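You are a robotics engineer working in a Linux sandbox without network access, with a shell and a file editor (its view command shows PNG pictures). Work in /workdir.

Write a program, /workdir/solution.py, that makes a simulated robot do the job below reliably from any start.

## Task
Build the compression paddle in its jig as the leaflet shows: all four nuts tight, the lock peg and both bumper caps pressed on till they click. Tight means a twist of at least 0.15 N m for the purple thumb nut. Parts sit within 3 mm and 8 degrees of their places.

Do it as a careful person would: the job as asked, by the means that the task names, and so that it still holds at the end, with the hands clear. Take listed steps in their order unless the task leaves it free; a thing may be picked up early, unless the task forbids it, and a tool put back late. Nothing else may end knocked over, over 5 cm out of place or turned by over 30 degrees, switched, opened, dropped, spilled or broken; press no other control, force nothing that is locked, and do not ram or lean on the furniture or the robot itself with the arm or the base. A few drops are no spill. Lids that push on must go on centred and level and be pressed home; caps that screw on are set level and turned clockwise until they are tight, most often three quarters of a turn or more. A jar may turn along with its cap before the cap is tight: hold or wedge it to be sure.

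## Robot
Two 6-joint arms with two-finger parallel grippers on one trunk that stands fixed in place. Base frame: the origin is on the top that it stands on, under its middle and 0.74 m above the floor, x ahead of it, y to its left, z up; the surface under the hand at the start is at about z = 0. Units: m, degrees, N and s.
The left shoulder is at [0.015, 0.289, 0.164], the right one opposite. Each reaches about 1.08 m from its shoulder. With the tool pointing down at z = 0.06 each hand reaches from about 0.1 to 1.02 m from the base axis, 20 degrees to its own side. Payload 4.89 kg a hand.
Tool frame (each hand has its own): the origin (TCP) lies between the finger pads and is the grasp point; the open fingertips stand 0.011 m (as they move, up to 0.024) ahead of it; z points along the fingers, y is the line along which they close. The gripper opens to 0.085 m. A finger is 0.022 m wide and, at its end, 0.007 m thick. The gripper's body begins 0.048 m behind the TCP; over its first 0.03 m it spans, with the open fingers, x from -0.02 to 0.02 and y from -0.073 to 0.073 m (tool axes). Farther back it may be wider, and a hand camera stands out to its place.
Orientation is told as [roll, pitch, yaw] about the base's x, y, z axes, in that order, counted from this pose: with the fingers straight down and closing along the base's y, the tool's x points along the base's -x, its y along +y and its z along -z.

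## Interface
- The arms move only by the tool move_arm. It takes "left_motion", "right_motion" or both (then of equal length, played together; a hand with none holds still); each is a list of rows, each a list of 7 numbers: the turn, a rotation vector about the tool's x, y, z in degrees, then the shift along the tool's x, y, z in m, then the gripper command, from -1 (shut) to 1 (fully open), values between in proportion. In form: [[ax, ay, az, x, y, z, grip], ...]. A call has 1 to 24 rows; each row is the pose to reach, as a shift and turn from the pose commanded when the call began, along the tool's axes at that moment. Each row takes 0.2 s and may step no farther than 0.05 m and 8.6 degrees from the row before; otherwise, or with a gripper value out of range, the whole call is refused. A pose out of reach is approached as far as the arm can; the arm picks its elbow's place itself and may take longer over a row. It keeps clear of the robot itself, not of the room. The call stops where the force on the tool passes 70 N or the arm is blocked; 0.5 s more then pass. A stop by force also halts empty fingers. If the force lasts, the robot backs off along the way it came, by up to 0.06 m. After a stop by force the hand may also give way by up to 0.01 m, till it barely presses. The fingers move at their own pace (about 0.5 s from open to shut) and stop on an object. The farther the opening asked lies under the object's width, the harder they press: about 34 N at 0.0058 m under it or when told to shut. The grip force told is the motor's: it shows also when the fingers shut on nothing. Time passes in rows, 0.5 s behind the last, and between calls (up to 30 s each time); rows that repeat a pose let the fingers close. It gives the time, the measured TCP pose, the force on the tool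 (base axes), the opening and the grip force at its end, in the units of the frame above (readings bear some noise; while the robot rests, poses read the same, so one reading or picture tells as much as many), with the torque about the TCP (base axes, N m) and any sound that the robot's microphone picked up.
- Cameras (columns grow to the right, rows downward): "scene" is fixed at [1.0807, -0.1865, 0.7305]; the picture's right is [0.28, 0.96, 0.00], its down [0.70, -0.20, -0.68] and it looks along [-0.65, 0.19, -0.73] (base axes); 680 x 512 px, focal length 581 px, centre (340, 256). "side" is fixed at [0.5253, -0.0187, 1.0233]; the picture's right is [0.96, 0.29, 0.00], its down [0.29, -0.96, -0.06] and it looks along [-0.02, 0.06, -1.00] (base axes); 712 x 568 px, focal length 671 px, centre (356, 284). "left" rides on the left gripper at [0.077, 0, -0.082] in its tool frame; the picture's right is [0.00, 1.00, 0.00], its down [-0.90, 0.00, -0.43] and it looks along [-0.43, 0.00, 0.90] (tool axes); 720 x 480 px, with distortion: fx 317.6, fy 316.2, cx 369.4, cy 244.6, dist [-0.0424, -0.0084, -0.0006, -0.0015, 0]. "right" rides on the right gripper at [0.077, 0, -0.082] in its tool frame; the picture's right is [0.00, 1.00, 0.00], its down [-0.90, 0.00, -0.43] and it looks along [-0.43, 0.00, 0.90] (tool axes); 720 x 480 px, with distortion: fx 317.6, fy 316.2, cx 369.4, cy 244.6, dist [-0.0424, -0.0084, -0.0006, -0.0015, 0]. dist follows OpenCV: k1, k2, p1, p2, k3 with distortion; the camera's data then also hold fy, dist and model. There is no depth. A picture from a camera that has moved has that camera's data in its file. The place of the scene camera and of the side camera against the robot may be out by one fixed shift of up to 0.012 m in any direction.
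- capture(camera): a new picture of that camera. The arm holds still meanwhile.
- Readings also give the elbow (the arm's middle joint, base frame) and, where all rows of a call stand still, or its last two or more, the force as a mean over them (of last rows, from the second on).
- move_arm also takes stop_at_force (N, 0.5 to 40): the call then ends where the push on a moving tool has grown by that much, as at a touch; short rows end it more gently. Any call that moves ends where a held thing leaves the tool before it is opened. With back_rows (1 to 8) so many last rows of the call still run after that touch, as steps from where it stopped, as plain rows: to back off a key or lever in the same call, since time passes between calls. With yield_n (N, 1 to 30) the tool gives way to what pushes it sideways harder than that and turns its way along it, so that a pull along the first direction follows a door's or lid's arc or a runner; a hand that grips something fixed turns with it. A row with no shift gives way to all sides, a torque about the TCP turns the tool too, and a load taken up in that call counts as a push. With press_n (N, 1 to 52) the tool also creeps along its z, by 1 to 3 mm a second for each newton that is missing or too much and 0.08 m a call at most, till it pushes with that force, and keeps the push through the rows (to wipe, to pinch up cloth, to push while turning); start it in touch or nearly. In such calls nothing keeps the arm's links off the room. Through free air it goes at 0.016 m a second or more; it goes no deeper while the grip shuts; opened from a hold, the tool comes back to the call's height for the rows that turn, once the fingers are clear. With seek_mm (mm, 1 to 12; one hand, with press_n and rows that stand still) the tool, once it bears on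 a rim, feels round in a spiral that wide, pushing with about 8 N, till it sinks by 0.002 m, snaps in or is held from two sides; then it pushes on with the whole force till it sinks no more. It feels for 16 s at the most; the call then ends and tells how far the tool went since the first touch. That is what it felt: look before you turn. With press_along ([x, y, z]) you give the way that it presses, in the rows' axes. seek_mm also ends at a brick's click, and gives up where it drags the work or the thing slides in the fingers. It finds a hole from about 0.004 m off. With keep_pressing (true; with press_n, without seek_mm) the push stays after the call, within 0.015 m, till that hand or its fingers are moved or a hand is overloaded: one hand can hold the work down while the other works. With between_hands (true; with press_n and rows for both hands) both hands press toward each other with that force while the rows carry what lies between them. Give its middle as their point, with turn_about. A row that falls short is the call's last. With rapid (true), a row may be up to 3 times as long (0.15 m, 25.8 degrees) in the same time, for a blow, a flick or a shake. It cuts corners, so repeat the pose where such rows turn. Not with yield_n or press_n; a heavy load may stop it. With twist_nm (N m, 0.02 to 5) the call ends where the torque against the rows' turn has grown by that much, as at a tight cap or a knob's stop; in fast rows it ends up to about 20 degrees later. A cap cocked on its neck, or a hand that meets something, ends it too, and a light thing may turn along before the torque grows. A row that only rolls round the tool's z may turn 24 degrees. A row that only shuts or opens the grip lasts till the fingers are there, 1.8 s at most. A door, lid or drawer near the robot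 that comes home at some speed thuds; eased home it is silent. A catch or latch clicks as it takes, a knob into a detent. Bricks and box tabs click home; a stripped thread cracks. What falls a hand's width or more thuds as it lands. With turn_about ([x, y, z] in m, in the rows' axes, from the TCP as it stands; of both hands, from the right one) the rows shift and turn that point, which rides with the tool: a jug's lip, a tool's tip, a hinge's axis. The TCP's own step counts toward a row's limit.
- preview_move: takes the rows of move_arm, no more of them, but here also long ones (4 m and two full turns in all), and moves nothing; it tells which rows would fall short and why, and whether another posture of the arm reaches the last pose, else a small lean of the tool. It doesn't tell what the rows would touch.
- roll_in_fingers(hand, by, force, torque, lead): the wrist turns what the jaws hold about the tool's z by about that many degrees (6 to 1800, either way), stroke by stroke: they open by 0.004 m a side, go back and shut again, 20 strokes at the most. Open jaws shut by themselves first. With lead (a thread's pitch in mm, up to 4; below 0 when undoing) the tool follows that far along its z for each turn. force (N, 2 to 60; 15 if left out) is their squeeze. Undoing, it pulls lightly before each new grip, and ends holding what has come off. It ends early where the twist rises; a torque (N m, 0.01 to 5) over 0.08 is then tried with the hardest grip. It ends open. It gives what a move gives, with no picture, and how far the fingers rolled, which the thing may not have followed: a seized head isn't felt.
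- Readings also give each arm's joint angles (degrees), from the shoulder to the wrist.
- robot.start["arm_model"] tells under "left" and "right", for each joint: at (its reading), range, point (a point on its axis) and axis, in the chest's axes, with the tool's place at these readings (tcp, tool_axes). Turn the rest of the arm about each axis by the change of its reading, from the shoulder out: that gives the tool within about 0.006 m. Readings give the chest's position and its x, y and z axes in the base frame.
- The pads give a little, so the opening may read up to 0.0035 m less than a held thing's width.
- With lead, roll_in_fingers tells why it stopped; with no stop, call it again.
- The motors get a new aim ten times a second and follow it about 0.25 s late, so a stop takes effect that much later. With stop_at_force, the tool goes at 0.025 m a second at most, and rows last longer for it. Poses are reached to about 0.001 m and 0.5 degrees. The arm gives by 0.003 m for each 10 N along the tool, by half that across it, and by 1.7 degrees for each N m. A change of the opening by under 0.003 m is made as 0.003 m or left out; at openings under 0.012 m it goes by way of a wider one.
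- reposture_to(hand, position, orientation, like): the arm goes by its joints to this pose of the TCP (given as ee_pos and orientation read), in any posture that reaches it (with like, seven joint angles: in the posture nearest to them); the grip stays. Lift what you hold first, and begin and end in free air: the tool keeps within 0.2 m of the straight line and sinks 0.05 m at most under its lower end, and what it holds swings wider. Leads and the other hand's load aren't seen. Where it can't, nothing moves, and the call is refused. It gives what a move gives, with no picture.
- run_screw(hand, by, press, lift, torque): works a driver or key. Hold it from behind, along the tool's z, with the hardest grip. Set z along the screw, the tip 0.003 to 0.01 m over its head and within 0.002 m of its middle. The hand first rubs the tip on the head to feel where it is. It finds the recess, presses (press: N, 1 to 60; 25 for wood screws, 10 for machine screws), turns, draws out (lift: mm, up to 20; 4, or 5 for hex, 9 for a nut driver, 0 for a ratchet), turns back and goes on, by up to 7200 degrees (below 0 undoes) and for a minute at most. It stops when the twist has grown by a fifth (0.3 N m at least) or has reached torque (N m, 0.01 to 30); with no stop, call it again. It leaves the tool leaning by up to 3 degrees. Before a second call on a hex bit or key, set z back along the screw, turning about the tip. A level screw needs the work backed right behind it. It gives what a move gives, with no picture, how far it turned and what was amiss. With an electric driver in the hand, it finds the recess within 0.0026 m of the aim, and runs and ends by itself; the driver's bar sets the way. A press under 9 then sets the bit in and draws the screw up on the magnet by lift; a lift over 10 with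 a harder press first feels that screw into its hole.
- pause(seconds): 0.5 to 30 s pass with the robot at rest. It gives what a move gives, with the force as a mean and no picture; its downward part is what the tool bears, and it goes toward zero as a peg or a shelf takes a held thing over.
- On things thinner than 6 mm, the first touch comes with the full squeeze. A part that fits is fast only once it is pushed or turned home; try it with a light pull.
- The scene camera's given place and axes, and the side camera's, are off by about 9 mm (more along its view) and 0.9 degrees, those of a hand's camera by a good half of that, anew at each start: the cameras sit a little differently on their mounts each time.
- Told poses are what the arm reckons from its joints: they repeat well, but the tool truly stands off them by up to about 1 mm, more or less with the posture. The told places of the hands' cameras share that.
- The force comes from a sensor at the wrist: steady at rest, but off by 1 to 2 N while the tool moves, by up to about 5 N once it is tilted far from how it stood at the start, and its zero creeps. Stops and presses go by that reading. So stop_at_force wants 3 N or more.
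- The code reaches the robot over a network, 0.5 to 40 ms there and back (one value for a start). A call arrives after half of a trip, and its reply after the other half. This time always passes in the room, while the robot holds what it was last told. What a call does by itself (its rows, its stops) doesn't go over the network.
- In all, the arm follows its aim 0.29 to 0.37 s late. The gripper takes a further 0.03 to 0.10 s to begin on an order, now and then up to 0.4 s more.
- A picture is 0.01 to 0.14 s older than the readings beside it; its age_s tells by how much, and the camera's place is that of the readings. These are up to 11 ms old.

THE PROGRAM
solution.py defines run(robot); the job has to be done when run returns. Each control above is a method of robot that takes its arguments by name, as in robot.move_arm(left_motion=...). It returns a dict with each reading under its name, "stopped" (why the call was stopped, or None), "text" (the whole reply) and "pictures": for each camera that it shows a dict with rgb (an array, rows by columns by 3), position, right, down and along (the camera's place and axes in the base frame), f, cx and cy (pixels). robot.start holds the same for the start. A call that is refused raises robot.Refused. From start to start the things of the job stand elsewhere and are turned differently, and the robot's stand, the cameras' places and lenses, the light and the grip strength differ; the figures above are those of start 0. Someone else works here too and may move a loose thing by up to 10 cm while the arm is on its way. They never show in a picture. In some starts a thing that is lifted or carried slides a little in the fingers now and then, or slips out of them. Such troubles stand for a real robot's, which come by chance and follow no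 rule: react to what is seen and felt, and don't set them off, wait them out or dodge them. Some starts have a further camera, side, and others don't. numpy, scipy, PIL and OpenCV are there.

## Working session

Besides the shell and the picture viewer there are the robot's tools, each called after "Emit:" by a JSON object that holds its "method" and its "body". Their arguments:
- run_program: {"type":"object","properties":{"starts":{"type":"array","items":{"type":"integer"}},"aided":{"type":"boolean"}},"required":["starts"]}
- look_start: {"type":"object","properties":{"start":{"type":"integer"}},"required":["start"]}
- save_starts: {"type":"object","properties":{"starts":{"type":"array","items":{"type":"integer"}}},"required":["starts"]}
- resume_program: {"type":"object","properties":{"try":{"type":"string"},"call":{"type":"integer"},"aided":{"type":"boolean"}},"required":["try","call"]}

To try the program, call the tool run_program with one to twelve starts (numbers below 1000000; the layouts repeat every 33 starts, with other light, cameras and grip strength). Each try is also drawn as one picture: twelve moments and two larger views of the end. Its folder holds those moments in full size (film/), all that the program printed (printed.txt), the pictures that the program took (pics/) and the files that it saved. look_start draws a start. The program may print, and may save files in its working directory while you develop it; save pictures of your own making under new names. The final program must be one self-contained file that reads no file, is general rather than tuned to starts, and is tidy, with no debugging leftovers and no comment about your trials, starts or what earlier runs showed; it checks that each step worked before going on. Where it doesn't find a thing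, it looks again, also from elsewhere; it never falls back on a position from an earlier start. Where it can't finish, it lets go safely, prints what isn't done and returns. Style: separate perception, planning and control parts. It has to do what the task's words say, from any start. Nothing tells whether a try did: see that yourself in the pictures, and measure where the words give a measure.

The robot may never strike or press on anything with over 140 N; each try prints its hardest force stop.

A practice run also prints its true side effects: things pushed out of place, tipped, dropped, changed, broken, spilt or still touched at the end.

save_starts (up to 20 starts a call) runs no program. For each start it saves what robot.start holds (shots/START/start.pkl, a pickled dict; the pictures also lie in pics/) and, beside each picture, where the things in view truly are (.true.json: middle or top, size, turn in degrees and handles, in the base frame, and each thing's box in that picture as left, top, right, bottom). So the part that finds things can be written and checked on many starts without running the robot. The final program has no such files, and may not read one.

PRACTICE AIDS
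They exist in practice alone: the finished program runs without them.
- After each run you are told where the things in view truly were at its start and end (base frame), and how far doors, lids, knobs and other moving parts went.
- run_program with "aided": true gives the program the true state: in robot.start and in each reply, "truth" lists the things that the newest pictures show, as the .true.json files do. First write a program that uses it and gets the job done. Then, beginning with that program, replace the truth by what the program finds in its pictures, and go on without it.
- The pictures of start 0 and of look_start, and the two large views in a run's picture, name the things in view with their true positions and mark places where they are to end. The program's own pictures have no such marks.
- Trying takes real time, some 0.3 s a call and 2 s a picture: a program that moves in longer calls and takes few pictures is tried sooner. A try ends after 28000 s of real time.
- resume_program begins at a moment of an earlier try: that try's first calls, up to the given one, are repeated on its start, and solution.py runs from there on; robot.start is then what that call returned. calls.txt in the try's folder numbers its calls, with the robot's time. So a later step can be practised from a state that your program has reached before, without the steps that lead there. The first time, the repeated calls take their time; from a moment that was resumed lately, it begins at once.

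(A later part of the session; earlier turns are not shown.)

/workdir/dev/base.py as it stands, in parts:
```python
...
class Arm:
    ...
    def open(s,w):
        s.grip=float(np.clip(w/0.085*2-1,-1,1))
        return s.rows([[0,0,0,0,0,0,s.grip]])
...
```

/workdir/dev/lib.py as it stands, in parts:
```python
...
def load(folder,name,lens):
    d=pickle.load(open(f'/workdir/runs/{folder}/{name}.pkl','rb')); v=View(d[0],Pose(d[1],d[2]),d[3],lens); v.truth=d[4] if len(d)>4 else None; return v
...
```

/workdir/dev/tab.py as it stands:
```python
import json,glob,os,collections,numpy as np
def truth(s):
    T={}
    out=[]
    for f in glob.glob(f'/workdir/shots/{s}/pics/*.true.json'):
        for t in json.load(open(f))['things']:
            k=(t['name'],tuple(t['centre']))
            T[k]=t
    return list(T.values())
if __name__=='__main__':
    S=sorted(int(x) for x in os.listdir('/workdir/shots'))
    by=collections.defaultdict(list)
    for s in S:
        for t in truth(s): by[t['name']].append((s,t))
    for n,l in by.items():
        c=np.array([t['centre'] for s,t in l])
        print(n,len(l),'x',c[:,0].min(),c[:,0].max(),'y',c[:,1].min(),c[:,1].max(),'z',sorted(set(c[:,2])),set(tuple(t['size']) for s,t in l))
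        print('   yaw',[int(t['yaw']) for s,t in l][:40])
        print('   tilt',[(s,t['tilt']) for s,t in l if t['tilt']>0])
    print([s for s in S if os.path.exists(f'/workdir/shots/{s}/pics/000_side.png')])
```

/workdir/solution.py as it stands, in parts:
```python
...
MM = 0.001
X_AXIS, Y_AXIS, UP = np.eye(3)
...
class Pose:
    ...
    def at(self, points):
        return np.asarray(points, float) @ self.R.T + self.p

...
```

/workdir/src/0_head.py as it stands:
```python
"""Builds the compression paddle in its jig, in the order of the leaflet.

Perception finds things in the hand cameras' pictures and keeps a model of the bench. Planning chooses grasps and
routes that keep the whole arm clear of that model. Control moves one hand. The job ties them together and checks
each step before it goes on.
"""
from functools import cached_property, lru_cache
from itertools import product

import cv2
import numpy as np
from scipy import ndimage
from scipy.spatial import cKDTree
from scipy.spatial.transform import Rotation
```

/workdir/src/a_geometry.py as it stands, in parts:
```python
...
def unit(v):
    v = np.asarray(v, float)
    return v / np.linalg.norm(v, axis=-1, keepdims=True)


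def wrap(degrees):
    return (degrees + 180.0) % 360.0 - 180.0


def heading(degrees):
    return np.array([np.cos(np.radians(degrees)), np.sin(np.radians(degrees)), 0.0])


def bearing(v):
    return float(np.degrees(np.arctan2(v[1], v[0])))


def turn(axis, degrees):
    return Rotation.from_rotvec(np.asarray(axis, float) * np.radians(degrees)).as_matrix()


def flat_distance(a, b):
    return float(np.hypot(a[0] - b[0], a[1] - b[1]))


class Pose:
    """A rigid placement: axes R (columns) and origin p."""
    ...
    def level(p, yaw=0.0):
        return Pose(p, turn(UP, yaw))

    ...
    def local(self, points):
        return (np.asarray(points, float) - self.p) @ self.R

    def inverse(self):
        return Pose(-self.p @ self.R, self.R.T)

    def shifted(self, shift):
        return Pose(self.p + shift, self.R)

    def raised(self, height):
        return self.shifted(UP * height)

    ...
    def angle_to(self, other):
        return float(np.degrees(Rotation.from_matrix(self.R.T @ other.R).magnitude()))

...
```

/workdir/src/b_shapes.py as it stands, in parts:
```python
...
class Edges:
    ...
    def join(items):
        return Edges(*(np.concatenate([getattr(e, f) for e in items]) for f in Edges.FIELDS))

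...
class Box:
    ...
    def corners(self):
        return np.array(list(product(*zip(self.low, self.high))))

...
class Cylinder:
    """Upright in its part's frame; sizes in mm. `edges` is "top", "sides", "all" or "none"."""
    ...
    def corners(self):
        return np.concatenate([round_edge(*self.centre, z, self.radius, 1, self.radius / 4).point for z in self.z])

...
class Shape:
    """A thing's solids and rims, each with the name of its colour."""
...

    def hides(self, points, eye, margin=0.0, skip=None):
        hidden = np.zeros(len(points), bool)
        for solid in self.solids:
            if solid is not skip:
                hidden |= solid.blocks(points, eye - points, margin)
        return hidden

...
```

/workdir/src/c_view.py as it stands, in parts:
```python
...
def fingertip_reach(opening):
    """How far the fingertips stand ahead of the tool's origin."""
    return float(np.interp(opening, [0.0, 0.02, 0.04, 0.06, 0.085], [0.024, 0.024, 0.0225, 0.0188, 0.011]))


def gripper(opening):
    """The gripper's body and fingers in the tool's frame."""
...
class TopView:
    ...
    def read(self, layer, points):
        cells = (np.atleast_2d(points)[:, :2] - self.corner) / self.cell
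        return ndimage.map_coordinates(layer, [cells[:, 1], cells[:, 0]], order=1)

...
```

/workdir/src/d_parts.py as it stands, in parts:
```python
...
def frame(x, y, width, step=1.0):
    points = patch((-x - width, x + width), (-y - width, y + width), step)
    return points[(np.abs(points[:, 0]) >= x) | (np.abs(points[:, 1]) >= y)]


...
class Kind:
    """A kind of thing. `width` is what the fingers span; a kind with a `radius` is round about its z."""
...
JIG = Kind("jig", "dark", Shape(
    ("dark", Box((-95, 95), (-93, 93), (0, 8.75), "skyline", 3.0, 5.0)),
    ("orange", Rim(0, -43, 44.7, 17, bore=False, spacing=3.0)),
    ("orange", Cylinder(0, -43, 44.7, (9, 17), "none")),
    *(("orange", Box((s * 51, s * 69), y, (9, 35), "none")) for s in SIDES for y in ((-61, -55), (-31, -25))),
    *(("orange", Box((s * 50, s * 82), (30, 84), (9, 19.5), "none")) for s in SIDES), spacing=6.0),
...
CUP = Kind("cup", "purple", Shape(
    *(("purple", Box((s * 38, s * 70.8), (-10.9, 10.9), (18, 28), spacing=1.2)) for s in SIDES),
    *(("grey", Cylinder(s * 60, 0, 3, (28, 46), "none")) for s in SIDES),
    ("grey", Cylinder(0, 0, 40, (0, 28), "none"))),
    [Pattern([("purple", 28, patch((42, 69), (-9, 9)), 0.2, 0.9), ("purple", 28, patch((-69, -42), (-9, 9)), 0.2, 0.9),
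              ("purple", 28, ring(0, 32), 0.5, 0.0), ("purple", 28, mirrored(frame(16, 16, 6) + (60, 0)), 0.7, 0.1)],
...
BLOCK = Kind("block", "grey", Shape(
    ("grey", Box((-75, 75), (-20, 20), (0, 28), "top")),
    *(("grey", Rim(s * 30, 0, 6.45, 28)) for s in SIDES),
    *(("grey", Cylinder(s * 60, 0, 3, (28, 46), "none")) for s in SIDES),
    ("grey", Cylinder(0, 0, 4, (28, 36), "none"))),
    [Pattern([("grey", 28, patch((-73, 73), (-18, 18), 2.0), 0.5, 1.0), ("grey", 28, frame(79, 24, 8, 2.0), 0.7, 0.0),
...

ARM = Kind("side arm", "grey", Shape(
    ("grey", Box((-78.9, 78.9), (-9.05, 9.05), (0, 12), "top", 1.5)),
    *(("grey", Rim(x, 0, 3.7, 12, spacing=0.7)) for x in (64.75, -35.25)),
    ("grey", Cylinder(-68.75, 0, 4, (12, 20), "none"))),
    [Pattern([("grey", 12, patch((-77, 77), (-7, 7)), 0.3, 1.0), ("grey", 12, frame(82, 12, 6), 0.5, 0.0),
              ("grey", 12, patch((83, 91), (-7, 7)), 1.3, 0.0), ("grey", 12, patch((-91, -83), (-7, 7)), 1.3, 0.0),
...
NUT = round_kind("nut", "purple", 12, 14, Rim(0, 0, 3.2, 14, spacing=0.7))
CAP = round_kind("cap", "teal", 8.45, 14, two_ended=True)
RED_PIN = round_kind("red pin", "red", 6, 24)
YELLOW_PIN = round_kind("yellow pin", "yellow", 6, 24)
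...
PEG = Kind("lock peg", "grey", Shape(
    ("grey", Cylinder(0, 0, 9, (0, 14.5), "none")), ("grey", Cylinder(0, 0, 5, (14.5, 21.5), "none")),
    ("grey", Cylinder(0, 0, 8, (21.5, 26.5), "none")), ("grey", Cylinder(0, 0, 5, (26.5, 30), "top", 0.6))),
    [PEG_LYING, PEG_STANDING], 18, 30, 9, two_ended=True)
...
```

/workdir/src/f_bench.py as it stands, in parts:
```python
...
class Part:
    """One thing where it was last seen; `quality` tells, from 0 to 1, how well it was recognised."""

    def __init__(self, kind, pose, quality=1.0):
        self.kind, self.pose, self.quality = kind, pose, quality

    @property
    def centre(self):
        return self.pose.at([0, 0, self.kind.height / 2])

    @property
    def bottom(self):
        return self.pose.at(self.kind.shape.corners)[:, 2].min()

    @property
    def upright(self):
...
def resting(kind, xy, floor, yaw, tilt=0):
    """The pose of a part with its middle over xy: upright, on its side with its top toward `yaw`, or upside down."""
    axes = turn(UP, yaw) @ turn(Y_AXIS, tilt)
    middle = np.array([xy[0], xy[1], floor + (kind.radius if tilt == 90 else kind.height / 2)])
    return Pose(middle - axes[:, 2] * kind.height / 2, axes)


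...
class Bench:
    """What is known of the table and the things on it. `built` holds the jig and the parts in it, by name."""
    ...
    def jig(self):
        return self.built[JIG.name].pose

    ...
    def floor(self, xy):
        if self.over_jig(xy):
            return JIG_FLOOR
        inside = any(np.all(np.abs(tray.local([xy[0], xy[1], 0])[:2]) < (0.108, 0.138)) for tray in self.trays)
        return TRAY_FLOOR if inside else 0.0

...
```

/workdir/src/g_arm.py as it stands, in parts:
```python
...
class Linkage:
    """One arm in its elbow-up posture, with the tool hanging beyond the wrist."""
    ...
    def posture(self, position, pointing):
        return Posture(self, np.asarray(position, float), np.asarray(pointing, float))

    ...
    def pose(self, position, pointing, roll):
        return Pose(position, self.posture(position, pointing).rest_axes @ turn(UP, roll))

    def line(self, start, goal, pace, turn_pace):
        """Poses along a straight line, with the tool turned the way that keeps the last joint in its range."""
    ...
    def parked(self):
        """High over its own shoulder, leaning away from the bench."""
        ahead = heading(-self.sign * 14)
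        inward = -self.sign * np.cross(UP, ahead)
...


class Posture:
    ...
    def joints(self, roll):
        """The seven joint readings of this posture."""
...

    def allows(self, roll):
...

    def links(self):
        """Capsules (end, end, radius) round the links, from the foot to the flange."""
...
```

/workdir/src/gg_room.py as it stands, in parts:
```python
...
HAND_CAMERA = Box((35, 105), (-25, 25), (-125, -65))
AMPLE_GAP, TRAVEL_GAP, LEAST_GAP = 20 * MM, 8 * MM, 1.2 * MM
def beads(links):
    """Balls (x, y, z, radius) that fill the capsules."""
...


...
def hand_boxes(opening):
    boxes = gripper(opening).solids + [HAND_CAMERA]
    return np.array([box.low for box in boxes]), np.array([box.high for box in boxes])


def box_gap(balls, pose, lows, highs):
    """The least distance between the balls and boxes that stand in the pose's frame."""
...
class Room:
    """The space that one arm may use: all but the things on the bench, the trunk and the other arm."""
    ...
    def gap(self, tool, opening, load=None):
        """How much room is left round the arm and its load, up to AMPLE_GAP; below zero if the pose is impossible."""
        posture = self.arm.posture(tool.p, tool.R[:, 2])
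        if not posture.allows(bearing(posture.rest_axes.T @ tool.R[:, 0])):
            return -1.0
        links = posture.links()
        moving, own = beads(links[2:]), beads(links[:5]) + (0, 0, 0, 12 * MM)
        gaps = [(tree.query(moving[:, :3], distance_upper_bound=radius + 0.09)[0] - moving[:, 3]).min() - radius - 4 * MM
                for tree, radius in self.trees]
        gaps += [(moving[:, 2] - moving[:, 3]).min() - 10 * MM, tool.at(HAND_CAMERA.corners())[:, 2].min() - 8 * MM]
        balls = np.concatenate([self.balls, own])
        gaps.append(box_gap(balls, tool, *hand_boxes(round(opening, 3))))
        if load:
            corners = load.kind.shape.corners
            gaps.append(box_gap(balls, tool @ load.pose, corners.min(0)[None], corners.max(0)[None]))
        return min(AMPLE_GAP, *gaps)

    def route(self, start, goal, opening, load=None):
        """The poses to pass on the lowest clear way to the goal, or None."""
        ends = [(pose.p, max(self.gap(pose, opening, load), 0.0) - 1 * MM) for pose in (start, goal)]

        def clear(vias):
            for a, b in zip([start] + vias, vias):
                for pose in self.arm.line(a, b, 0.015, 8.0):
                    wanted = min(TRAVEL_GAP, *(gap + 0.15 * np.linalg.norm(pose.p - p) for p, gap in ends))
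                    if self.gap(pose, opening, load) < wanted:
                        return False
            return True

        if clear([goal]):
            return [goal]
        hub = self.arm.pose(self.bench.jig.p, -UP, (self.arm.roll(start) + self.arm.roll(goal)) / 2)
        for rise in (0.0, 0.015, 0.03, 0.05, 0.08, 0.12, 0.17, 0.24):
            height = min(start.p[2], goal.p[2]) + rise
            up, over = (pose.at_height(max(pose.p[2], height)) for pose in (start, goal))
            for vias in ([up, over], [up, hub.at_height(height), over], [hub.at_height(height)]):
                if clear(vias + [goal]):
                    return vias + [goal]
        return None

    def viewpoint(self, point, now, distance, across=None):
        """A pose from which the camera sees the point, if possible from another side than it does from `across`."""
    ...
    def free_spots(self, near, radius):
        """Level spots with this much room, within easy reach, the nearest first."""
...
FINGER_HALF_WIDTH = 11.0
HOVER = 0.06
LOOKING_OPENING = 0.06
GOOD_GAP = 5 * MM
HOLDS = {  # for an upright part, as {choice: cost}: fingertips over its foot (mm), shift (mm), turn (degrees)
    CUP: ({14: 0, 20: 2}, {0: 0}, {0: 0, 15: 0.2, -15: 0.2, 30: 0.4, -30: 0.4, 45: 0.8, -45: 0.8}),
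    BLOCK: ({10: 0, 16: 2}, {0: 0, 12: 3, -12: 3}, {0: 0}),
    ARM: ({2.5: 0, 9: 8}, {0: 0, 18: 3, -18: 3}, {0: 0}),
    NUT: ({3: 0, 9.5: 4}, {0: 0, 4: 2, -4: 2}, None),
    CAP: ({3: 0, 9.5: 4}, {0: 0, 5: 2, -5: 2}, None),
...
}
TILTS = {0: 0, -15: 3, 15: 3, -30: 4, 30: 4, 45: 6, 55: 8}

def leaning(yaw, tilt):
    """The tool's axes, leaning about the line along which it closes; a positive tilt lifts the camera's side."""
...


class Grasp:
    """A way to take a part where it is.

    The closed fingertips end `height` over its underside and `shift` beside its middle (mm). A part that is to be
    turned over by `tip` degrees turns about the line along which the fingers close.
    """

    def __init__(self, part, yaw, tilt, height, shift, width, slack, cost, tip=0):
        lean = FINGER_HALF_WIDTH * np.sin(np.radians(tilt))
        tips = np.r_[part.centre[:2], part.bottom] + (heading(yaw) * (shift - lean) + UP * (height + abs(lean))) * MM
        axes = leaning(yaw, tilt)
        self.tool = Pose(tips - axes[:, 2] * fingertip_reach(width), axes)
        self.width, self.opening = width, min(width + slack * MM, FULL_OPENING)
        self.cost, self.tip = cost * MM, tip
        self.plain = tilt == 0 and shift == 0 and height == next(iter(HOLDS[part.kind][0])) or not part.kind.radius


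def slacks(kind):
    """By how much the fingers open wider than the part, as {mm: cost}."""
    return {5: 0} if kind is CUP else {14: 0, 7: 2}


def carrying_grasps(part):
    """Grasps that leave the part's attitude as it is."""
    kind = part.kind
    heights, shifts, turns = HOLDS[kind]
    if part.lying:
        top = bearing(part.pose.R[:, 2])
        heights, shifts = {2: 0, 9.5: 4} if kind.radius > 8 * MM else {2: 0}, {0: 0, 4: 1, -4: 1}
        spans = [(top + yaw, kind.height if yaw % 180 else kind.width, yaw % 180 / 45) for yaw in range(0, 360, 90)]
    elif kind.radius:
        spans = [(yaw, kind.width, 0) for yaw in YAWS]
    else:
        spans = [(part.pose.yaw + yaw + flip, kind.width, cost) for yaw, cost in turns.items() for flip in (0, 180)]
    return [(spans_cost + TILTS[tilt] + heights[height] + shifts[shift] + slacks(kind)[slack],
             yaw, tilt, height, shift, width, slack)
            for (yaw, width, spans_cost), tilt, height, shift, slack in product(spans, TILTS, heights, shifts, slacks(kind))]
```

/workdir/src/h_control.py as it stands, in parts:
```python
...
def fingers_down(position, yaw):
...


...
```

```bash
cd /workdir/src; python3 - <<'E'
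s=open('gg_room.py').read()
s=s[:s.index("class Grasp:")]+'''class Grasp:
    """A way to take a part where it is.

    The closed fingertips end `height` over its underside and `shift` beside its middle, and open `slack` wider than
    `width` (mm). The part is to be turned over by `tip` degrees about the line along which the fingers close.
    """

    def __init__(self, part, cost, yaw, tilt, height, shift, width, slack, tip=0):
        self.part, self.cost, self.tip = part, cost * MM, tip
        self.yaw, self.tilt, self.height, self.shift = yaw, tilt, height, shift
        self.width, self.opening = width, width + slack * MM

    @cached_property
    def tool(self):
        lean, axes = FINGER_HALF_WIDTH * np.sin(np.radians(self.tilt)), leaning(self.yaw, self.tilt)
        offset = heading(self.yaw) * (self.shift - lean) + UP * (self.height + abs(lean))
        tips = np.r_[self.part.centre[:2], self.part.bottom] + offset * MM
        return Pose(tips - axes[:, 2] * fingertip_reach(self.width), axes)

    @property
    def held(self):
        """The part's pose in the tool's frame."""
        return self.tool.inverse() @ self.part.pose

    @property
    def plain(self):
        """Upright, centred and as deep as the part allows."""
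        return self.tilt == self.shift == 0 and self.height == min(HOLDS[self.part.kind][0])


def carrying_grasps(part):
    """Grasps that keep the part's attitude."""
    kind = part.kind
    heights, shifts, turns = HOLDS[kind]
    if part.lying:
        top = bearing(part.pose.R[:, 2])
        heights, shifts = {2: 0, 9.5: 4} if kind.radius > 8 * MM else {2: 0}, {0: 0, 4: 1, -4: 1}
        spans = [(top + yaw, kind.height if yaw % 180 else kind.width, yaw % 180 / 45) for yaw in range(0, 360, 90)]
    elif kind.radius:
        spans = [(yaw, kind.width, 0) for yaw in YAWS]
    else:
        spans = [(part.pose.yaw + yaw + flip, kind.width, cost) for yaw, cost in turns.items() for flip in (0, 180)]
    slacks = {5: 0} if kind is CUP else SLACKS
    return [Grasp(part, cost + TILTS[tilt] + heights[height] + shifts[shift] + slacks[slack],
                  yaw, tilt, height, shift, width, slack)
            for (yaw, width, cost), tilt, height, shift, slack in product(spans, TILTS, heights, shifts, slacks)]


def turning_grasps(part):
    """Grasps that stand a lying part up, or lay one down that stands on its head."""
    kind = part.kind
    if part.lying:
        foot = bearing(-part.pose.R[:, 2])
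        return [Grasp(part, cost + extra, foot + flip, tilt, 1.5, kind.height / MM / 2 + shift, kind.width, slack, 90)
                for flip in ((0,) if kind.two_ended else (0, 180)) for slack, cost in SLACKS.items()
                for tilt, shift, extra in ((-30, -17.5, 0), (-20, -16.5, 2))]
    return [Grasp(part, cost, yaw, 60, 2.5, 16.5 - kind.radius / MM, kind.width, slack, -90)
            for yaw in YAWS for slack, cost in SLACKS.items()]


class Transfer:
    """A grasp, and the pose in which its part is to be let go: in its seat (`final`), or on a free spot."""

    def __init__(self, grasp, goal, final=False):
        self.grasp, self.goal, self.final = grasp, goal, final


class Planner:
    """Plans how a part gets to its seat from the tool's pose `now`; `barred` are tool poses that have failed."""

    def __init__(self, room, now, barred):
        self.room, self.now, self.barred = room, now, barred

    def access(self, tool, width, opening):
        """The least gap while the fingers come down to the tool's pose and close, or open and go up."""
        gap = self.room.gap(tool, width)
        for height in (0.0, HOVER, 0.012, 0.03):
            if gap >= LEAST_GAP:
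                gap = min(gap, self.room.gap(tool.raised(height), opening))
        return gap

    def penalty(self, tool):
        return 20 * MM * sum(flat_distance(tool.p, bad.p) < 0.008 and tool.angle_to(bad) < 20 for bad in self.barred)

    def usable(self, grasps):
        """The grasps for which there is room, the best first."""
        def cost(grasp):
            return grasp.cost + abs(wrap(grasp.yaw + 180 - self.now.yaw)) / 200 * MM

        waiting = []
        for grasp in sorted(grasps, key=cost):
            while waiting and waiting[0][0] <= cost(grasp):
                yield waiting.pop(0)[1]
            gap = self.access(grasp.tool, grasp.width, grasp.opening)
            if gap >= LEAST_GAP:
                waiting.append((cost(grasp) + max(0.0, GOOD_GAP - gap) + self.penalty(grasp.tool), grasp))
                waiting.sort(key=lambda entry: entry[0])
        yield from (grasp for _, grasp in waiting)

    def best_of(self, tools, width, opening, sweep=(0,), near=None):
        """The index of the tool pose with the most room and the least turning, or None."""
        arm, losses = self.room.arm, []
        for tool in tools:
            gap = self.access(tool, width, opening)
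            for roll in sweep:
                if gap >= LEAST_GAP and roll:
                    gap = min(gap, self.room.gap(tool @ Pose(R=turn(UP, roll)), opening))
            turning = abs(arm.roll(tool) - arm.roll(near or self.now)) / 200 * MM
            losses.append(max(0.0, GOOD_GAP - gap) + turning + self.penalty(tool) if gap >= LEAST_GAP else np.inf)
        return int(np.argmin(losses)) if np.isfinite(min(losses)) else None

    def to_seat(self, part, step):
        seats = [step.seat(self.room.bench) @ Pose(R=turn(UP, yaw)) for yaw in step.turns]
        grasps = [grasp for grasp in carrying_grasps(part) if grasp.plain or not part.kind.radius]
        for grasp in islice(self.usable(grasps), 4 if part.kind.radius else 30):
            tools = [seat @ grasp.held.inverse() for seat in seats]
            best = self.best_of(tools, grasp.width, grasp.opening, step.sweep, grasp.tool)
            if best is not None:
                return Transfer(grasp, seats[best], final=True)
        return None

    def to_free_spot(self, grasp, near):
        """Where to set the part down so that it can be taken again in a better way."""
        part, kind = grasp.part, grasp.part.kind
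        radius = np.linalg.norm(kind.shape.corners[:, :2], axis=1).max() + (0.026 if kind.radius else 0.006)
        for spot in islice(self.room.free_spots(near, radius), 8):
            for spin in sorted(YAWS, key=lambda yaw: abs(wrap(yaw))):
                turned = Part(kind, Pose(R=turn(UP, spin) @ turn(grasp.tool.R[:, 1], grasp.tip) @ part.pose.R))
                shift = np.r_[spot - turned.centre[:2], self.room.bench.floor(spot) - turned.bottom]
                rested = Part(kind, turned.pose.shifted(shift))
                tool = rested.pose @ grasp.held.inverse()
                if self.access(tool, grasp.width, grasp.opening) < 3 * MM or self.penalty(tool):
                    continue
                onward = [g for g in carrying_grasps(rested) if g.plain] if rested.upright else turning_grasps(rested)
                if next(self.usable(onward), None):
                    return Transfer(grasp, rested.pose)
        return None

    def plan(self, part, step):
        """The next transfer of a part on its way to the step's seat, or None."""
        if part.upright and (direct := self.to_seat(part, step)):
            return direct
        for grasps in ([] if part.upright else turning_grasps(part), carrying_grasps(part)):
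            for grasp in islice(self.usable(grasps), 6):
                if transfer := self.to_free_spot(grasp, part.centre):
                    return transfer
        return None


# ---------------------------------------------------------------------------
# Planning: the steps of the leaflet
# ---------------------------------------------------------------------------
class Step:
    """One part to put in. Its seat lies at `offset` (mm) in the frame of its base, or of both its bases.

    On its way down it meets the work `entry` mm over the seat, and rests `rest` mm over it till it is fastened.
    """

    def __init__(self, name, kind, bases, offset, entry, rest=0.0):
        self.name, self.kind, self.bases = name, kind, bases
        self.offset, self.entry, self.rest = Pose(np.array(offset) * MM), entry * MM, rest * MM
        self.turns = YAWS if kind.radius else (0,) if kind.two_ended else (0, 180)
        self.sweep = range(-120, 121, 30) if kind is NUT else (0,)

    def seat(self, bench):
        first, *others = (bench.built[name].pose @ self.offset for name in self.bases)
        if not others:
            return first
        along = first.p - others[0].p
        return Pose.level((first.p + others[0].p) / 2 - unit(along) * np.mean(ARM_HOLES) * MM, bearing(along))


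NAMED_SIDES = {"left": -1, "right": 1}
STEPS = (
    Step("cup", CUP, ["jig"], (0, -43, 10), 7),
    Step("block", BLOCK, ["jig"], (0, 57, 10), 9.5),
    *(Step(f"{side} arm", ARM, ["block", "cup"], (60 * s, 0, 28), 18) for side, s in NAMED_SIDES.items()),
    *(Step(f"{side} nut on the {base}", NUT, [base], (60 * s, 0, 40), 6, 6)
      for base in ("block", "cup") for side, s in NAMED_SIDES.items()),
    Step("yellow pin", YELLOW_PIN, ["block"], (30, 0, 17), 11),
    Step("red pin", RED_PIN, ["block"], (-30, 0, 17), 11),
    Step("lock peg", PEG, ["block"], (0, 0, 28), 8, 8),
    *(Step(f"{side} cap", CAP, [f"{side} arm"], (ARM_POST, 0, 12), 8, 5.5) for side in NAMED_SIDES))
'''
s=s.replace("TILTS = {0: 0,","SLACKS = {14: 0, 7: 2}\nTILTS = {0: 0,")
open('gg_room.py','w').write(s)
s=open('d_parts.py').read()
s=s.replace('ARM = Kind("side arm"','ARM_HOLES, ARM_POST = (64.75, -35.25), -68.75\nARM = Kind("side arm"').replace("for x in (64.75, -35.25)),","for x in ARM_HOLES),").replace("Cylinder(-68.75, 0, 4","Cylinder(ARM_POST, 0, 4")
open('d_parts.py','w').write(s)
s=open('0_head.py').read()
s=s.replace("import product","import islice, product")
open('0_head.py','w').write(s)
s=open('f_bench.py').read()
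s=s.replace('''    @property
    def bottom(self):''','''    @property
    def bottom(self):''')
open('f_bench.py','w').write(s)
E
cd ../dev; cat > t_plan.py <<'E'
from lib import *
from tab import truth
import time
KN={'spot cup':CUP,'block':BLOCK,'side arm':ARM,'nut':NUT,'cap':CAP,'red':RED_PIN,'yellow':YELLOW_PIN,'peg':PEG}
def bench_of(T):
    B=Bench()
    for t in T:
        n=t['name']; c=np.array(t['centre'])
        if 'jig' in n: B.built['jig']=Part(JIG,Pose.level((*c[:2],0),t['yaw']))
        elif 'tray' in n: B.trays.append(Pose.level((*c[:2],0),t['yaw']))
        elif 'leaf' in n: B.leaflet=Pose.level((*c[:2],0),t['yaw']+180)@Pose((0,.0965,0))
    if len(B.trays)<2:
        pass
    for t in T:
        for k,kind in KN.items():
            if k in t['name'] and 'tray' not in t['name']:
                c=t['centre']; lying=t['tilt']>45
                B.loose.append(Part(kind,resting(kind,c,B.floor(c),t['yaw']+(90 if kind is ARM else 0),90 if lying else 0)))
    L=B.leaflet; e=B.jig.p
    B.table=cv2.convexHull(L.at([[-.7,-.3,0],[.7,-.3,0],[.7,.40,0],[-.7,.40,0]])[:,:2].astype(np.float32))
    return B
def sim(s,verbose=False,move=None):
    st=pickle.load(open(f'/workdir/shots/{s}/start.pkl','rb')); arm,other=Linkage(st,'left'),Linkage(st,'right'); P=other.parked(); OL=other.posture(P.p,P.R[:,2]).links()
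    B=bench_of(truth(s)); now=arm.pose(B.jig.p+UP*.14,-UP,0); out=[]; t0=time.time()
    for step in STEPS:
        c=[p for p in B.loose if p.kind is step.kind]
        if not c: out.append(step.name+' MISSING'); B.built[step.name]=Part(step.kind,step.seat(B)); continue
        part=c[0]
        if move: move(B,part,arm,OL)
        for k in range(4):
            room=Room(arm,B,OL,part); tr=Planner(room,now,[]).plan(part,step)
            if tr is None: out.append(f'{step.name} NOPLAN {part.centre*1000} t{part.pose.tilt:.0f}'); break
            g=tr.grasp; full=Room(arm,B,OL); vp=full.viewpoint(part.centre,now,0.085,g.tool)
            place=tr.goal@g.held.inverse(); hov=place.raised(step.entry+.015 if tr.final else .03)
            r=[vp and full.route(now,vp,LOOKING_OPENING),vp and full.route(vp,g.tool.raised(HOVER),g.opening),room.route(g.tool.raised(HOVER),hov,g.width,Part(part.kind,g.held))]
            pl=Planner(room,now,[]); ga,gb=pl.access(g.tool,g.width,g.opening),pl.access(place,g.width,g.opening)
            odd=not tr.final or not g.plain or min(ga,gb)<.003 or not all(r)
            if odd and not (part.kind is PEG and g.tip==90 and all(r) and min(ga,gb)>=.003): out.append(f"{part.kind.name}{'' if tr.final else '*'}[t{g.tilt} h{g.height} s{g.shift} tip{g.tip} {ga*1000:.0f}/{gb*1000:.0f}]"+('' if all(r) else f' NOROUTE{[bool(x) for x in r]}'))
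            now=place.raised(HOVER); part.pose=tr.goal
            if tr.final: break
        else: out.append(step.name+' LOOP')
        B.loose.remove(part); B.built[step.name]=Part(step.kind,step.seat(B))
    print(s,'%.0fs'%(time.time()-t0),' '.join(out),flush=True)
if __name__=='__main__':
    for s in map(int,sys.argv[1:]): sim(s)
E
(python3 t_plan.py $(seq 0 2 32) > /tmp/a.txt 2>&1 & python3 t_plan.py $(seq 1 2 31) > /tmp/b.txt 2>&1; wait); cat /tmp/a.txt /tmp/b.txt | sort -n | cut -c1-330
```

```text
                                    ~~~^^^
                                    ~~~^^^
                           ^^^^
                           ^^^^
    B.table=cv2.convexHull(L.at([[-.7,-.3,0],[.7,-.3,0],[.7,.40,0],[-.7,.40,0]])[:,:2].astype(np.float32))
    B.table=cv2.convexHull(L.at([[-.7,-.3,0],[.7,-.3,0],[.7,.40,0],[-.7,.40,0]])[:,:2].astype(np.float32))
    B=bench_of(truth(s)); now=arm.pose(B.jig.p+UP*.14,-UP,0); out=[]; t0=time.time()
    B=bench_of(truth(s)); now=arm.pose(B.jig.p+UP*.14,-UP,0); out=[]; t0=time.time()
    for s in map(int,sys.argv[1:]): sim(s)
    for s in map(int,sys.argv[1:]): sim(s)
  File "/workdir/dev/t_plan.py", line 20, in bench_of
  File "/workdir/dev/t_plan.py", line 20, in bench_of
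  File "/workdir/dev/t_plan.py", line 24, in sim
  File "/workdir/dev/t_plan.py", line 24, in sim
  File "/workdir/dev/t_plan.py", line 45, in <module>
  File "/workdir/dev/t_plan.py", line 45, in <module>
0 7s side arm*[t0 h2.5 s0 tip0 20/20] side arm*[t0 h2.5 s0 tip0 20/20] side arm*[t0 h2.5 s0 tip0 20/20] side arm*[t0 h2.5 s0 tip0 20/20] right arm LOOP nut*[t15 h3 s0 tip0 6/20] nut*[t15 h3 s0 tip0 20/20] red pin*[t-30 h1.5 s-5.5 tip90 5/11] red pin[t0 h14 s0 tip0 20/3] lock peg*[t0 h2 s0 tip0 20/20] cap*[t15 h3 s0 tip0 6/20] ca
AttributeError: 'NoneType' object has no attribute 'at'
AttributeError: 'NoneType' object has no attribute 'at'
Traceback (most recent call last):
Traceback (most recent call last):
1 6s cup[t-15 h14 s0 tip0 16/7] NOROUTE[True, True, False] cap*[t15 h3 s0 tip0 13/20] cap[t0 h3 s0 tip0 20/3] cap*[t15 h9.5 s0 tip0 5/20] cap[t0 h3 s0 tip0 20/3]
2 6s nut*[t0 h3 s4 tip0 20/20] nut[t0 h3 s0 tip0 20/2] red pin[t0 h14 s0 tip0 20/3] cap*[t0 h9.5 s0 tip0 1/20] cap[t0 h3 s0 tip0 20/3] cap[t0 h3 s0 tip0 13/3]
3 5s side arm[t0 h2.5 s18 tip0 3/16] nut[t0 h3 s0 tip0 20/2] yellow pin[t0 h14 s0 tip0 20/3] cap*[t-15 h3 s0 tip0 20/20] cap*[t0 h3 s-5 tip0 3/20] cap[t0 h3 s0 tip0 20/3]
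4 6s side arm[t15 h2.5 s0 tip0 18/9] side arm*[t0 h2.5 s0 tip0 20/20] side arm*[t0 h2.5 s0 tip0 20/20] side arm*[t0 h2.5 s0 tip0 20/20] side arm*[t0 h2.5 s0 tip0 20/20] right arm LOOP lock peg*[t0 h2 s0 tip0 20/20] cap[t0 h3 s0 tip0 6/3] cap[t0 h3 s0 tip0 19/3]
5 5s cup[t-15 h14 s0 tip0 11/7] nut*[t15 h3 s0 tip0 12/20] lock peg*[t15 h2 s0 tip0 20/20] cap[t0 h3 s0 tip0 7/3] cap[t0 h3 s0 tip0 15/3]
6 5s nut[t0 h3 s0 tip0 20/2] yellow pin[t0 h14 s0 tip0 2/3] lock peg*[t30 h2 s0 tip0 10/20] cap*[t-15 h3 s5 tip0 4/20] cap[t0 h3 s0 tip0 20/3] cap[t0 h3 s0 tip0 15/3]
7 4s nut*[t15 h3 s0 tip0 20/20] nut[t0 h3 s0 tip0 20/1] yellow pin[t0 h14 s0 tip0 20/3] cap*[t-30 h3 s0 tip0 20/20] cap[t0 h3 s0 tip0 20/3] cap[t0 h3 s0 tip0 20/3]
9 6s nut[t0 h3 s0 tip0 20/2] nut[t0 h3 s0 tip0 20/2] red pin[t0 h14 s0 tip0 18/3] lock peg*[t0 h2 s0 tip0 20/20] cap*[t15 h9.5 s0 tip0 5/20]
11 5s nut*[t15 h3 s0 tip0 11/20] lock peg*[t0 h2 s0 tip0 20/20] cap*[t-15 h3 s0 tip0 18/20] cap[t0 h3 s0 tip0 20/3] cap[t0 h3 s0 tip0 20/3]
13 5s nut*[t15 h3 s0 tip0 20/20] nut[t0 h3 s0 tip0 20/3] lock peg*[t0 h2 s0 tip0 20/4] cap*[t-15 h3 s0 tip0 20/20] cap[t0 h3 s0 tip0 20/3] cap[t0 h3 s0 tip0 20/3]
15 5s cup[t0 h14 s0 tip0 20/7] NOROUTE[True, True, False] nut*[t-15 h3 s0 tip0 20/20] nut[t0 h3 s0 tip0 20/2] nut[t0 h3 s0 tip0 20/1] lock peg*[t0 h2 s0 tip0 20/20] cap*[t-15 h3 s0 tip0 6/20] cap[t0 h3 s0 tip0 20/3] cap[t0 h3 s0 tip0 2/3]
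17 5s nut[t0 h3 s0 tip0 20/2] cap*[t30 h3 s0 tip0 20/20] cap[t0 h3 s0 tip0 20/3] cap[t0 h3 s0 tip0 7/3]
19 5s nut[t0 h3 s0 tip0 20/2] yellow pin[t0 h14 s0 tip0 2/3] lock peg*[t0 h2 s0 tip0 20/20] cap*[t-15 h3 s0 tip0 20/20] cap[t0 h3 s0 tip0 20/3] cap[t0 h3 s0 tip0 2/3]
21 6s nut*[t0 h3 s4 tip0 19/20] nut[t0 h3 s0 tip0 20/3] nut[t0 h3 s0 tip0 20/3] lock peg*[t0 h2 s0 tip0 20/4] cap*[t-30 h3 s0 tip0 20/20] cap[t0 h3 s0 tip0 20/3]
23 7s nut*[t15 h3 s0 tip0 20/20] nut*[t0 h3 s4 tip0 20/20] lock peg*[t0 h2 s0 tip0 20/20] lock peg*[t-30 h1.5 s-2.5 tip90 20/15] NOROUTE[True, True, False] cap*[t15 h3 s0 tip0 16/20] cap[t0 h3 s0 tip0 20/3]
```

```bash
cd /workdir/dev; python3 - <<'E'
s=open('../src/gg_room.py').read()
s=s.replace('''            corners = load.kind.shape.corners
            gaps.append(box_gap(balls, tool @ load.pose, corners.min(0)[None], corners.max(0)[None]))''','''            gaps.append(box_gap(balls, tool @ load.pose, *load.kind.shape.bounds))''')
s=s.replace('''    boxes = gripper(opening).solids + [HAND_CAMERA]
    return np.array([box.low for box in boxes]), np.array([box.high for box in boxes])''','''    return Shape(*gripper(opening).pieces, ("black", HAND_CAMERA)).bounds''')
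s=s.replace("max(self.gap(pose, opening, load), 0.0) - 1 * MM","max(self.gap(pose, opening, load), -0.01) - 1 * MM")
open('../src/gg_room.py','w').write(s)
s=open('../src/b_shapes.py').read()
s=s.replace('''    def hides(self, points''','''    @cached_property
    def bounds(self):
        """The low and the high corners of the boxes round the solids."""
        corners = [solid.corners() for solid in self.solids]
        return np.array([c.min(0) for c in corners]), np.array([c.max(0) for c in corners])

    def hides(self, points''')
open('../src/b_shapes.py','w').write(s)
s=open('t_plan.py').read()
s=s.replace("    if len(B.trays)<2:\n        pass\n","    if B.leaflet is None: B.leaflet=Pose.level(B.jig.p+heading(225)*.135,-45)\n")
s=s.replace("min(ga,gb)<.003","min(ga,gb)<.0025").replace("min(ga,gb)>=.003","min(ga,gb)>=.0025")
open('t_plan.py','w').write(s)
E
cat > t_why.py <<'E'
from t_plan import *
def why(room,tool,opening):
    po=room.arm.posture(tool.p,tool.R[:,2]); r=room.arm.roll(tool)
    if not po.allows(r): return 'posture roll %.0f bend %.0f'%(r,po.bend)
    links=po.links(); out=[]
    for i,l in enumerate(links[2:]):
        m=beads([l])
        for k,(tree,rad) in enumerate(room.trees): out.append(((tree.query(m[:,:3])[0]-m[:,3]).min()-rad-.004,f'link{i+2}/group{k}'))
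    lo,hi=hand_boxes(round(opening,3)); balls=np.r_[room.balls,beads(links[:5])+(0,0,0,.012)]
    for i in range(len(lo)):
        p=tool.local(balls[:,:3]); d=np.linalg.norm(np.maximum(np.maximum(lo[i]-p,p-hi[i]),0),axis=1)-balls[:,3]; j=d.argmin(); out.append((d[j],f'box{i} vs {room.bench.jig.local(balls[j,:3])*1000} r{balls[j,3]}'))
    g,n=min(out); return '%.1f %s roll %.0f'%(g*1000,n,r)
if __name__=='__main__':
  for s in (0,7,15):
    st=pickle.load(open(f'/workdir/shots/{s}/start.pkl','rb')); arm,other=Linkage(st,'left'),Linkage(st,'right'); P=other.parked(); OL=other.posture(P.p,P.R[:,2]).links()
    B=bench_of(truth(s)); B.loose=[]; print(s,B.jig.yaw,B.leaflet.local(B.jig.p))
    for step in STEPS[:8]:
        room=Room(arm,B,OL); seat=step.seat(B)
        if step.kind is ARM:
            for f in (0,180): print(step.name,why(room,fingers_down(seat.p+UP*.0265,seat.yaw+f),.032))
        if step.kind is NUT:
            w=[why(room,fingers_down(seat.p+UP*.027,y),.038) for y in YAWS]; print(step.name,min([x for x in w if x[0]!='p'],key=lambda x:float(x.split()[0])))
        B.built[step.name]=Part(step.kind,seat)
E
python3 t_why.py
```

```text
0 56.0 [0.01 0.15 0.  ]
left arm 5.1 box2 vs [-33.05 -20.47  38.  ] r0.0 roll 167
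left arm 5.1 box5 vs [-33.05 -20.47  38.  ] r0.0 roll -13
right arm posture roll 179 bend 110
right arm 5.4 box2 vs [ 34.13 -22.14  38.  ] r0.0 roll -1
left nut on the block 4.3 box2 vs [-69.05  31.7   50.  ] r0.0 roll -64
right nut on the block 4.3 box2 vs [50.95 31.7  50.  ] r0.0 roll -50
left nut on the cup 1.4 box2 vs [-62.   -73.04  58.  ] r0.0 roll -77
right nut on the cup 1.4 box2 vs [ 58.   -73.04  58.  ] r0.0 roll -65
7 135.0 [-0.04  0.18  0.  ]
left arm 5.1 box2 vs [-33.05 -20.47  38.  ] r0.0 roll 96
left arm 5.1 box5 vs [-33.05 -20.47  38.  ] r0.0 roll -84
right arm 5.4 box5 vs [ 34.13 -22.14  38.  ] r0.0 roll 97
right arm 5.4 box2 vs [ 34.13 -22.14  38.  ] r0.0 roll -83
left nut on the block 4.3 box5 vs [-50.95  35.64  50.  ] r0.0 roll -45
right nut on the block 4.3 box5 vs [69.05 35.65 50.  ] r0.0 roll -45
left nut on the cup 2.0 box2 vs [-58.   -73.04  58.  ] r0.0 roll -156
right nut on the cup 2.0 box2 vs [ 62.   -73.04  58.  ] r0.0 roll -153
15 128.0 [-0.02  0.15  0.  ]
left arm 5.1 box2 vs [-33.05 -20.47  38.  ] r0.0 roll 96
left arm 5.1 box5 vs [-33.05 -20.47  38.  ] r0.0 roll -84
right arm 5.4 box5 vs [ 34.13 -22.14  38.  ] r0.0 roll 97
right arm 5.4 box2 vs [ 34.13 -22.14  38.  ] r0.0 roll -83
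left nut on the block 4.4 box5 vs [-50.95  35.65  50.  ] r0.0 roll -52
right nut on the block 4.3 box2 vs [50.95 31.7  50.  ] r0.0 roll -142
left nut on the cup 1.9 box2 vs [-62.   -73.04  58.  ] r0.0 roll -148
right nut on the cup 1.9 box2 vs [ 58.   -73.04  58.  ] r0.0 roll -146
```

```bash
cd /workdir/dev; python3 - <<'E'
s=open('../src/gg_room.py').read()
s=s.replace("SLACKS = {14: 0, 7: 2}","SLACKS = {12: 0, 7: 2}")
s=s.replace("def to_free_spot(self, grasp, near):","def to_free_spot(self, grasp, step, near):").replace("self.to_free_spot(grasp, part.centre)","self.to_free_spot(grasp, step, part.centre)")
s=s.replace('''                onward = [g for g in carrying_grasps(rested) if g.plain] if rested.upright else turning_grasps(rested)
                if next(self.usable(onward), None):''','''                if self.to_seat(rested, step, 6) if rested.upright else next(self.usable(turning_grasps(rested)), None):''')
s=s.replace('''    def to_seat(self, part, step):''','''    def to_seat(self, part, step, tries):''').replace("4 if part.kind.radius else 30):","2 if part.kind.radius else tries):").replace("self.to_seat(part, step))","self.to_seat(part, step, 30))")
open('../src/gg_room.py','w').write(s)
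s=open('t_plan.py').read()
s=s.replace("min(ga,gb)<.0025","ga<.0025 or gb<.0015").replace("not tr.final or not g.plain or","not tr.final or not g.plain or")
open('t_plan.py','w').write(s)
E
(python3 t_plan.py $(seq 0 2 32) > /tmp/a.txt 2>&1 & python3 t_plan.py $(seq 1 2 31) > /tmp/b.txt 2>&1; wait); cat /tmp/a.txt /tmp/b.txt | sort -n | sed 's/ tip0//g; s/ s0//g; s/lock //; s/side //; s/ 20\/20//g' | cut -c1-230
```

```text
0 7s arm*[t0 h2.5] nut*[t15 h3 7/20] nut*[t15 h3] red pin*[t-30 h1.5 s-5.5 tip90 5/11] peg*[t0 h2] cap*[t15 h3 6/20] cap*[t0 h3 s-5 5/20]
1 7s cup[t-15 h14 16/7] cap*[t15 h3 13/20] cap*[t15 h9.5 5/20]
2 7s nut*[t0 h3 s4] cap*[t0 h9.5 1/20]
3 6s arm[t0 h2.5 s18 3/16] cap*[t-15 h3] cap*[t0 h3 s-5 3/20]
4 6s arm[t15 h2.5 19/10] side arm*[t0 h2.5] side arm[t15 h2.5 20/7] peg*[t0 h2]
5 6s cup[t-15 h14 11/7] nut*[t15 h3 13/20] peg*[t15 h2]
6 6s yellow pin[t0 h14 2/3] peg*[t30 h2 10/20] cap*[t-15 h3 s5 4/20]
7 6s nut*[t15 h3] cap*[t-30 h3]
8 6s arm[t0 h2.5 s-18 9/2] nut*[t-15 h3 14/20] peg*[t0 h2 s-4 7/20] cap*[t0 h3 s-5 7/20]
9 6s peg*[t0 h2] cap*[t15 h9.5 5/20]
10 5s cap*[t15 h3]
11 6s nut*[t15 h3 11/20] peg*[t0 h2] cap*[t-15 h3 19/20]
12 7s nut*[t15 h3] peg*[t0 h2] cap*[t15 h3 18/20]
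13 6s nut*[t15 h3] peg*[t0 h2 20/4] cap*[t-15 h3]
14 6s peg*[t-15 h2 s-4 14/20] cap*[t-15 h3]
15 6s nut*[t-15 h3] peg*[t0 h2] cap*[t-15 h3 6/20] cap[t0 h3 2/3]
16 6s nut*[t-15 h3] nut*[t15 h3 7/20] cap[t0 h3 2/3]
17 6s cap*[t30 h3]
18 7s peg*[t-30 h1.5 s-2.5 tip90 20/12] NOROUTE[True, True, False] cap*[t-15 h3]
19 6s yellow pin[t0 h14 2/3] peg*[t0 h2] cap*[t-15 h3] cap[t0 h3 2/3]
20 6s peg*[t15 h2] cap*[t-30 h3 s-5 4/20]
21 7s nut*[t0 h3 s4 19/20] peg*[t0 h2 20/4] cap*[t-30 h3]
22 7s cup[t-15 h14 7/7] nut*[t15 h3] peg*[t0 h2] cap*[t-30 h3] cap*[t0 h3 s5 3/20]
23 8s nut*[t15 h3] nut*[t0 h3 s4] peg*[t0 h2] lock peg*[t-30 h1.5 s-2.5 tip90 20/15] NOROUTE[True, True, False] cap*[t15 h3 16/20]
24 5s cap*[t15 h3 11/20]
25 6s nut*[t-15 h3 10/20]
26 9s nut*[t15 h3] nut*[t0 h3 s4 19/20] peg*[t-30 h1.5 s-2.5 tip90 20/13] NOROUTE[True, True, False] cap*[t0 h3 s-5 2/20] cap*[t0 h3 s5 4/20]
27 7s nut*[t15 h3 20/18] nut*[t0 h3 s4] cap*[t-30 h3]
28 5s cap*[t15 h3]
29 6s nut*[t0 h3 s4 18/20] cap*[t30 h3]
30 5s peg*[t0 h2]
31 6s peg*[t0 h2] cap*[t15 h3]
32 7s peg*[t0 h2] cap*[t0 h9.5 1/20] cap*[t0 h3 s-5 4/20]
```

```bash
cd /workdir/dev; cat > t_why2.py <<'E'
import t_plan
from t_why import *
old=Room.route
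def route(self,start,goal,opening,load=None):
    r=old(self,start,goal,opening,load)
    if r is None:
        print(start.p,start.R[:,2],goal.p,goal.R[:,2],self.gap(start,opening,load),self.gap(goal,opening,load))
        hub=self.arm.pose(self.bench.jig.p+UP*.15,-UP,(self.arm.roll(start)+self.arm.roll(goal))/2)
        for a,b in ((start,hub),(hub,goal)):
            for p in self.arm.line(a,b,.015,8):
                g=self.gap(p,opening,load)
                if g<.008: print('  ',p.p,g,why(self,p,opening),np.array(self.arm.posture(p.p,p.R[:,2]).joints(0))); break
    return r
Room.route=route
for s in (18,23,26): sim(s)
E
python3 t_why2.py | cut -c1-200
```

```text
[0.21 0.23 0.09] [-0.34  0.37 -0.87] [0.22 0.17 0.05] [ 0.84  0.19 -0.5 ] 0.02 0.012295529293287977
   [0.29 0.11 0.09] 0.0029278004006113925 2.9 box8 vs [-318.4   -42.42  249.13] r0.05600000000000001 roll 51 [ 53.87   4.93   0.   144.78 167.06 124.93   0.  ]
18 7s lock peg*[t-30 h1.5 s-2.5 tip90 20/12] NOROUTE[True, True, False] cap*[t-15 h3 s0 tip0 20/20]
[0.18 0.1  0.09] [-0.2   0.46 -0.87] [0.16 0.11 0.05] [ 0.86 -0.09 -0.5 ] 0.02 0.018254090875824344
   [0.23 0.05 0.09] 0.007108162180668107 7.1 box8 vs [325.49 -43.02 240.77] r0.05600000000000001 roll 59 [ 64.69   6.74   0.   145.04 174.25 122.14   0.  ]
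23 8s nut*[t15 h3 s0 tip0 20/20] nut*[t0 h3 s4 tip0 20/20] lock peg*[t0 h2 s0 tip0 20/20] lock peg*[t-30 h1.5 s-2.5 tip90 20/15] NOROUTE[True, True, False] cap*[t15 h3 s0 tip0 16/20]
[0.24 0.27 0.09] [-0.41  0.28 -0.87] [0.28 0.22 0.05] [ 0.78  0.38 -0.5 ] 0.02 0.014496503105796338
   [0.32 0.12 0.1 ] 0.006546705650343487 6.5 box8 vs [279.15 -55.46 276.09] r0.05600000000000001 roll 46 [ 48.62   3.91   0.   138.83 153.15 123.3    0.  ]
26 9s nut*[t15 h3 s0 tip0 20/20] nut*[t0 h3 s4 tip0 19/20] lock peg*[t-30 h1.5 s-2.5 tip90 20/13] NOROUTE[True, True, False] cap*[t0 h3 s-5 tip0 2/20] cap*[t0 h3 s5 tip0 4/20]
```

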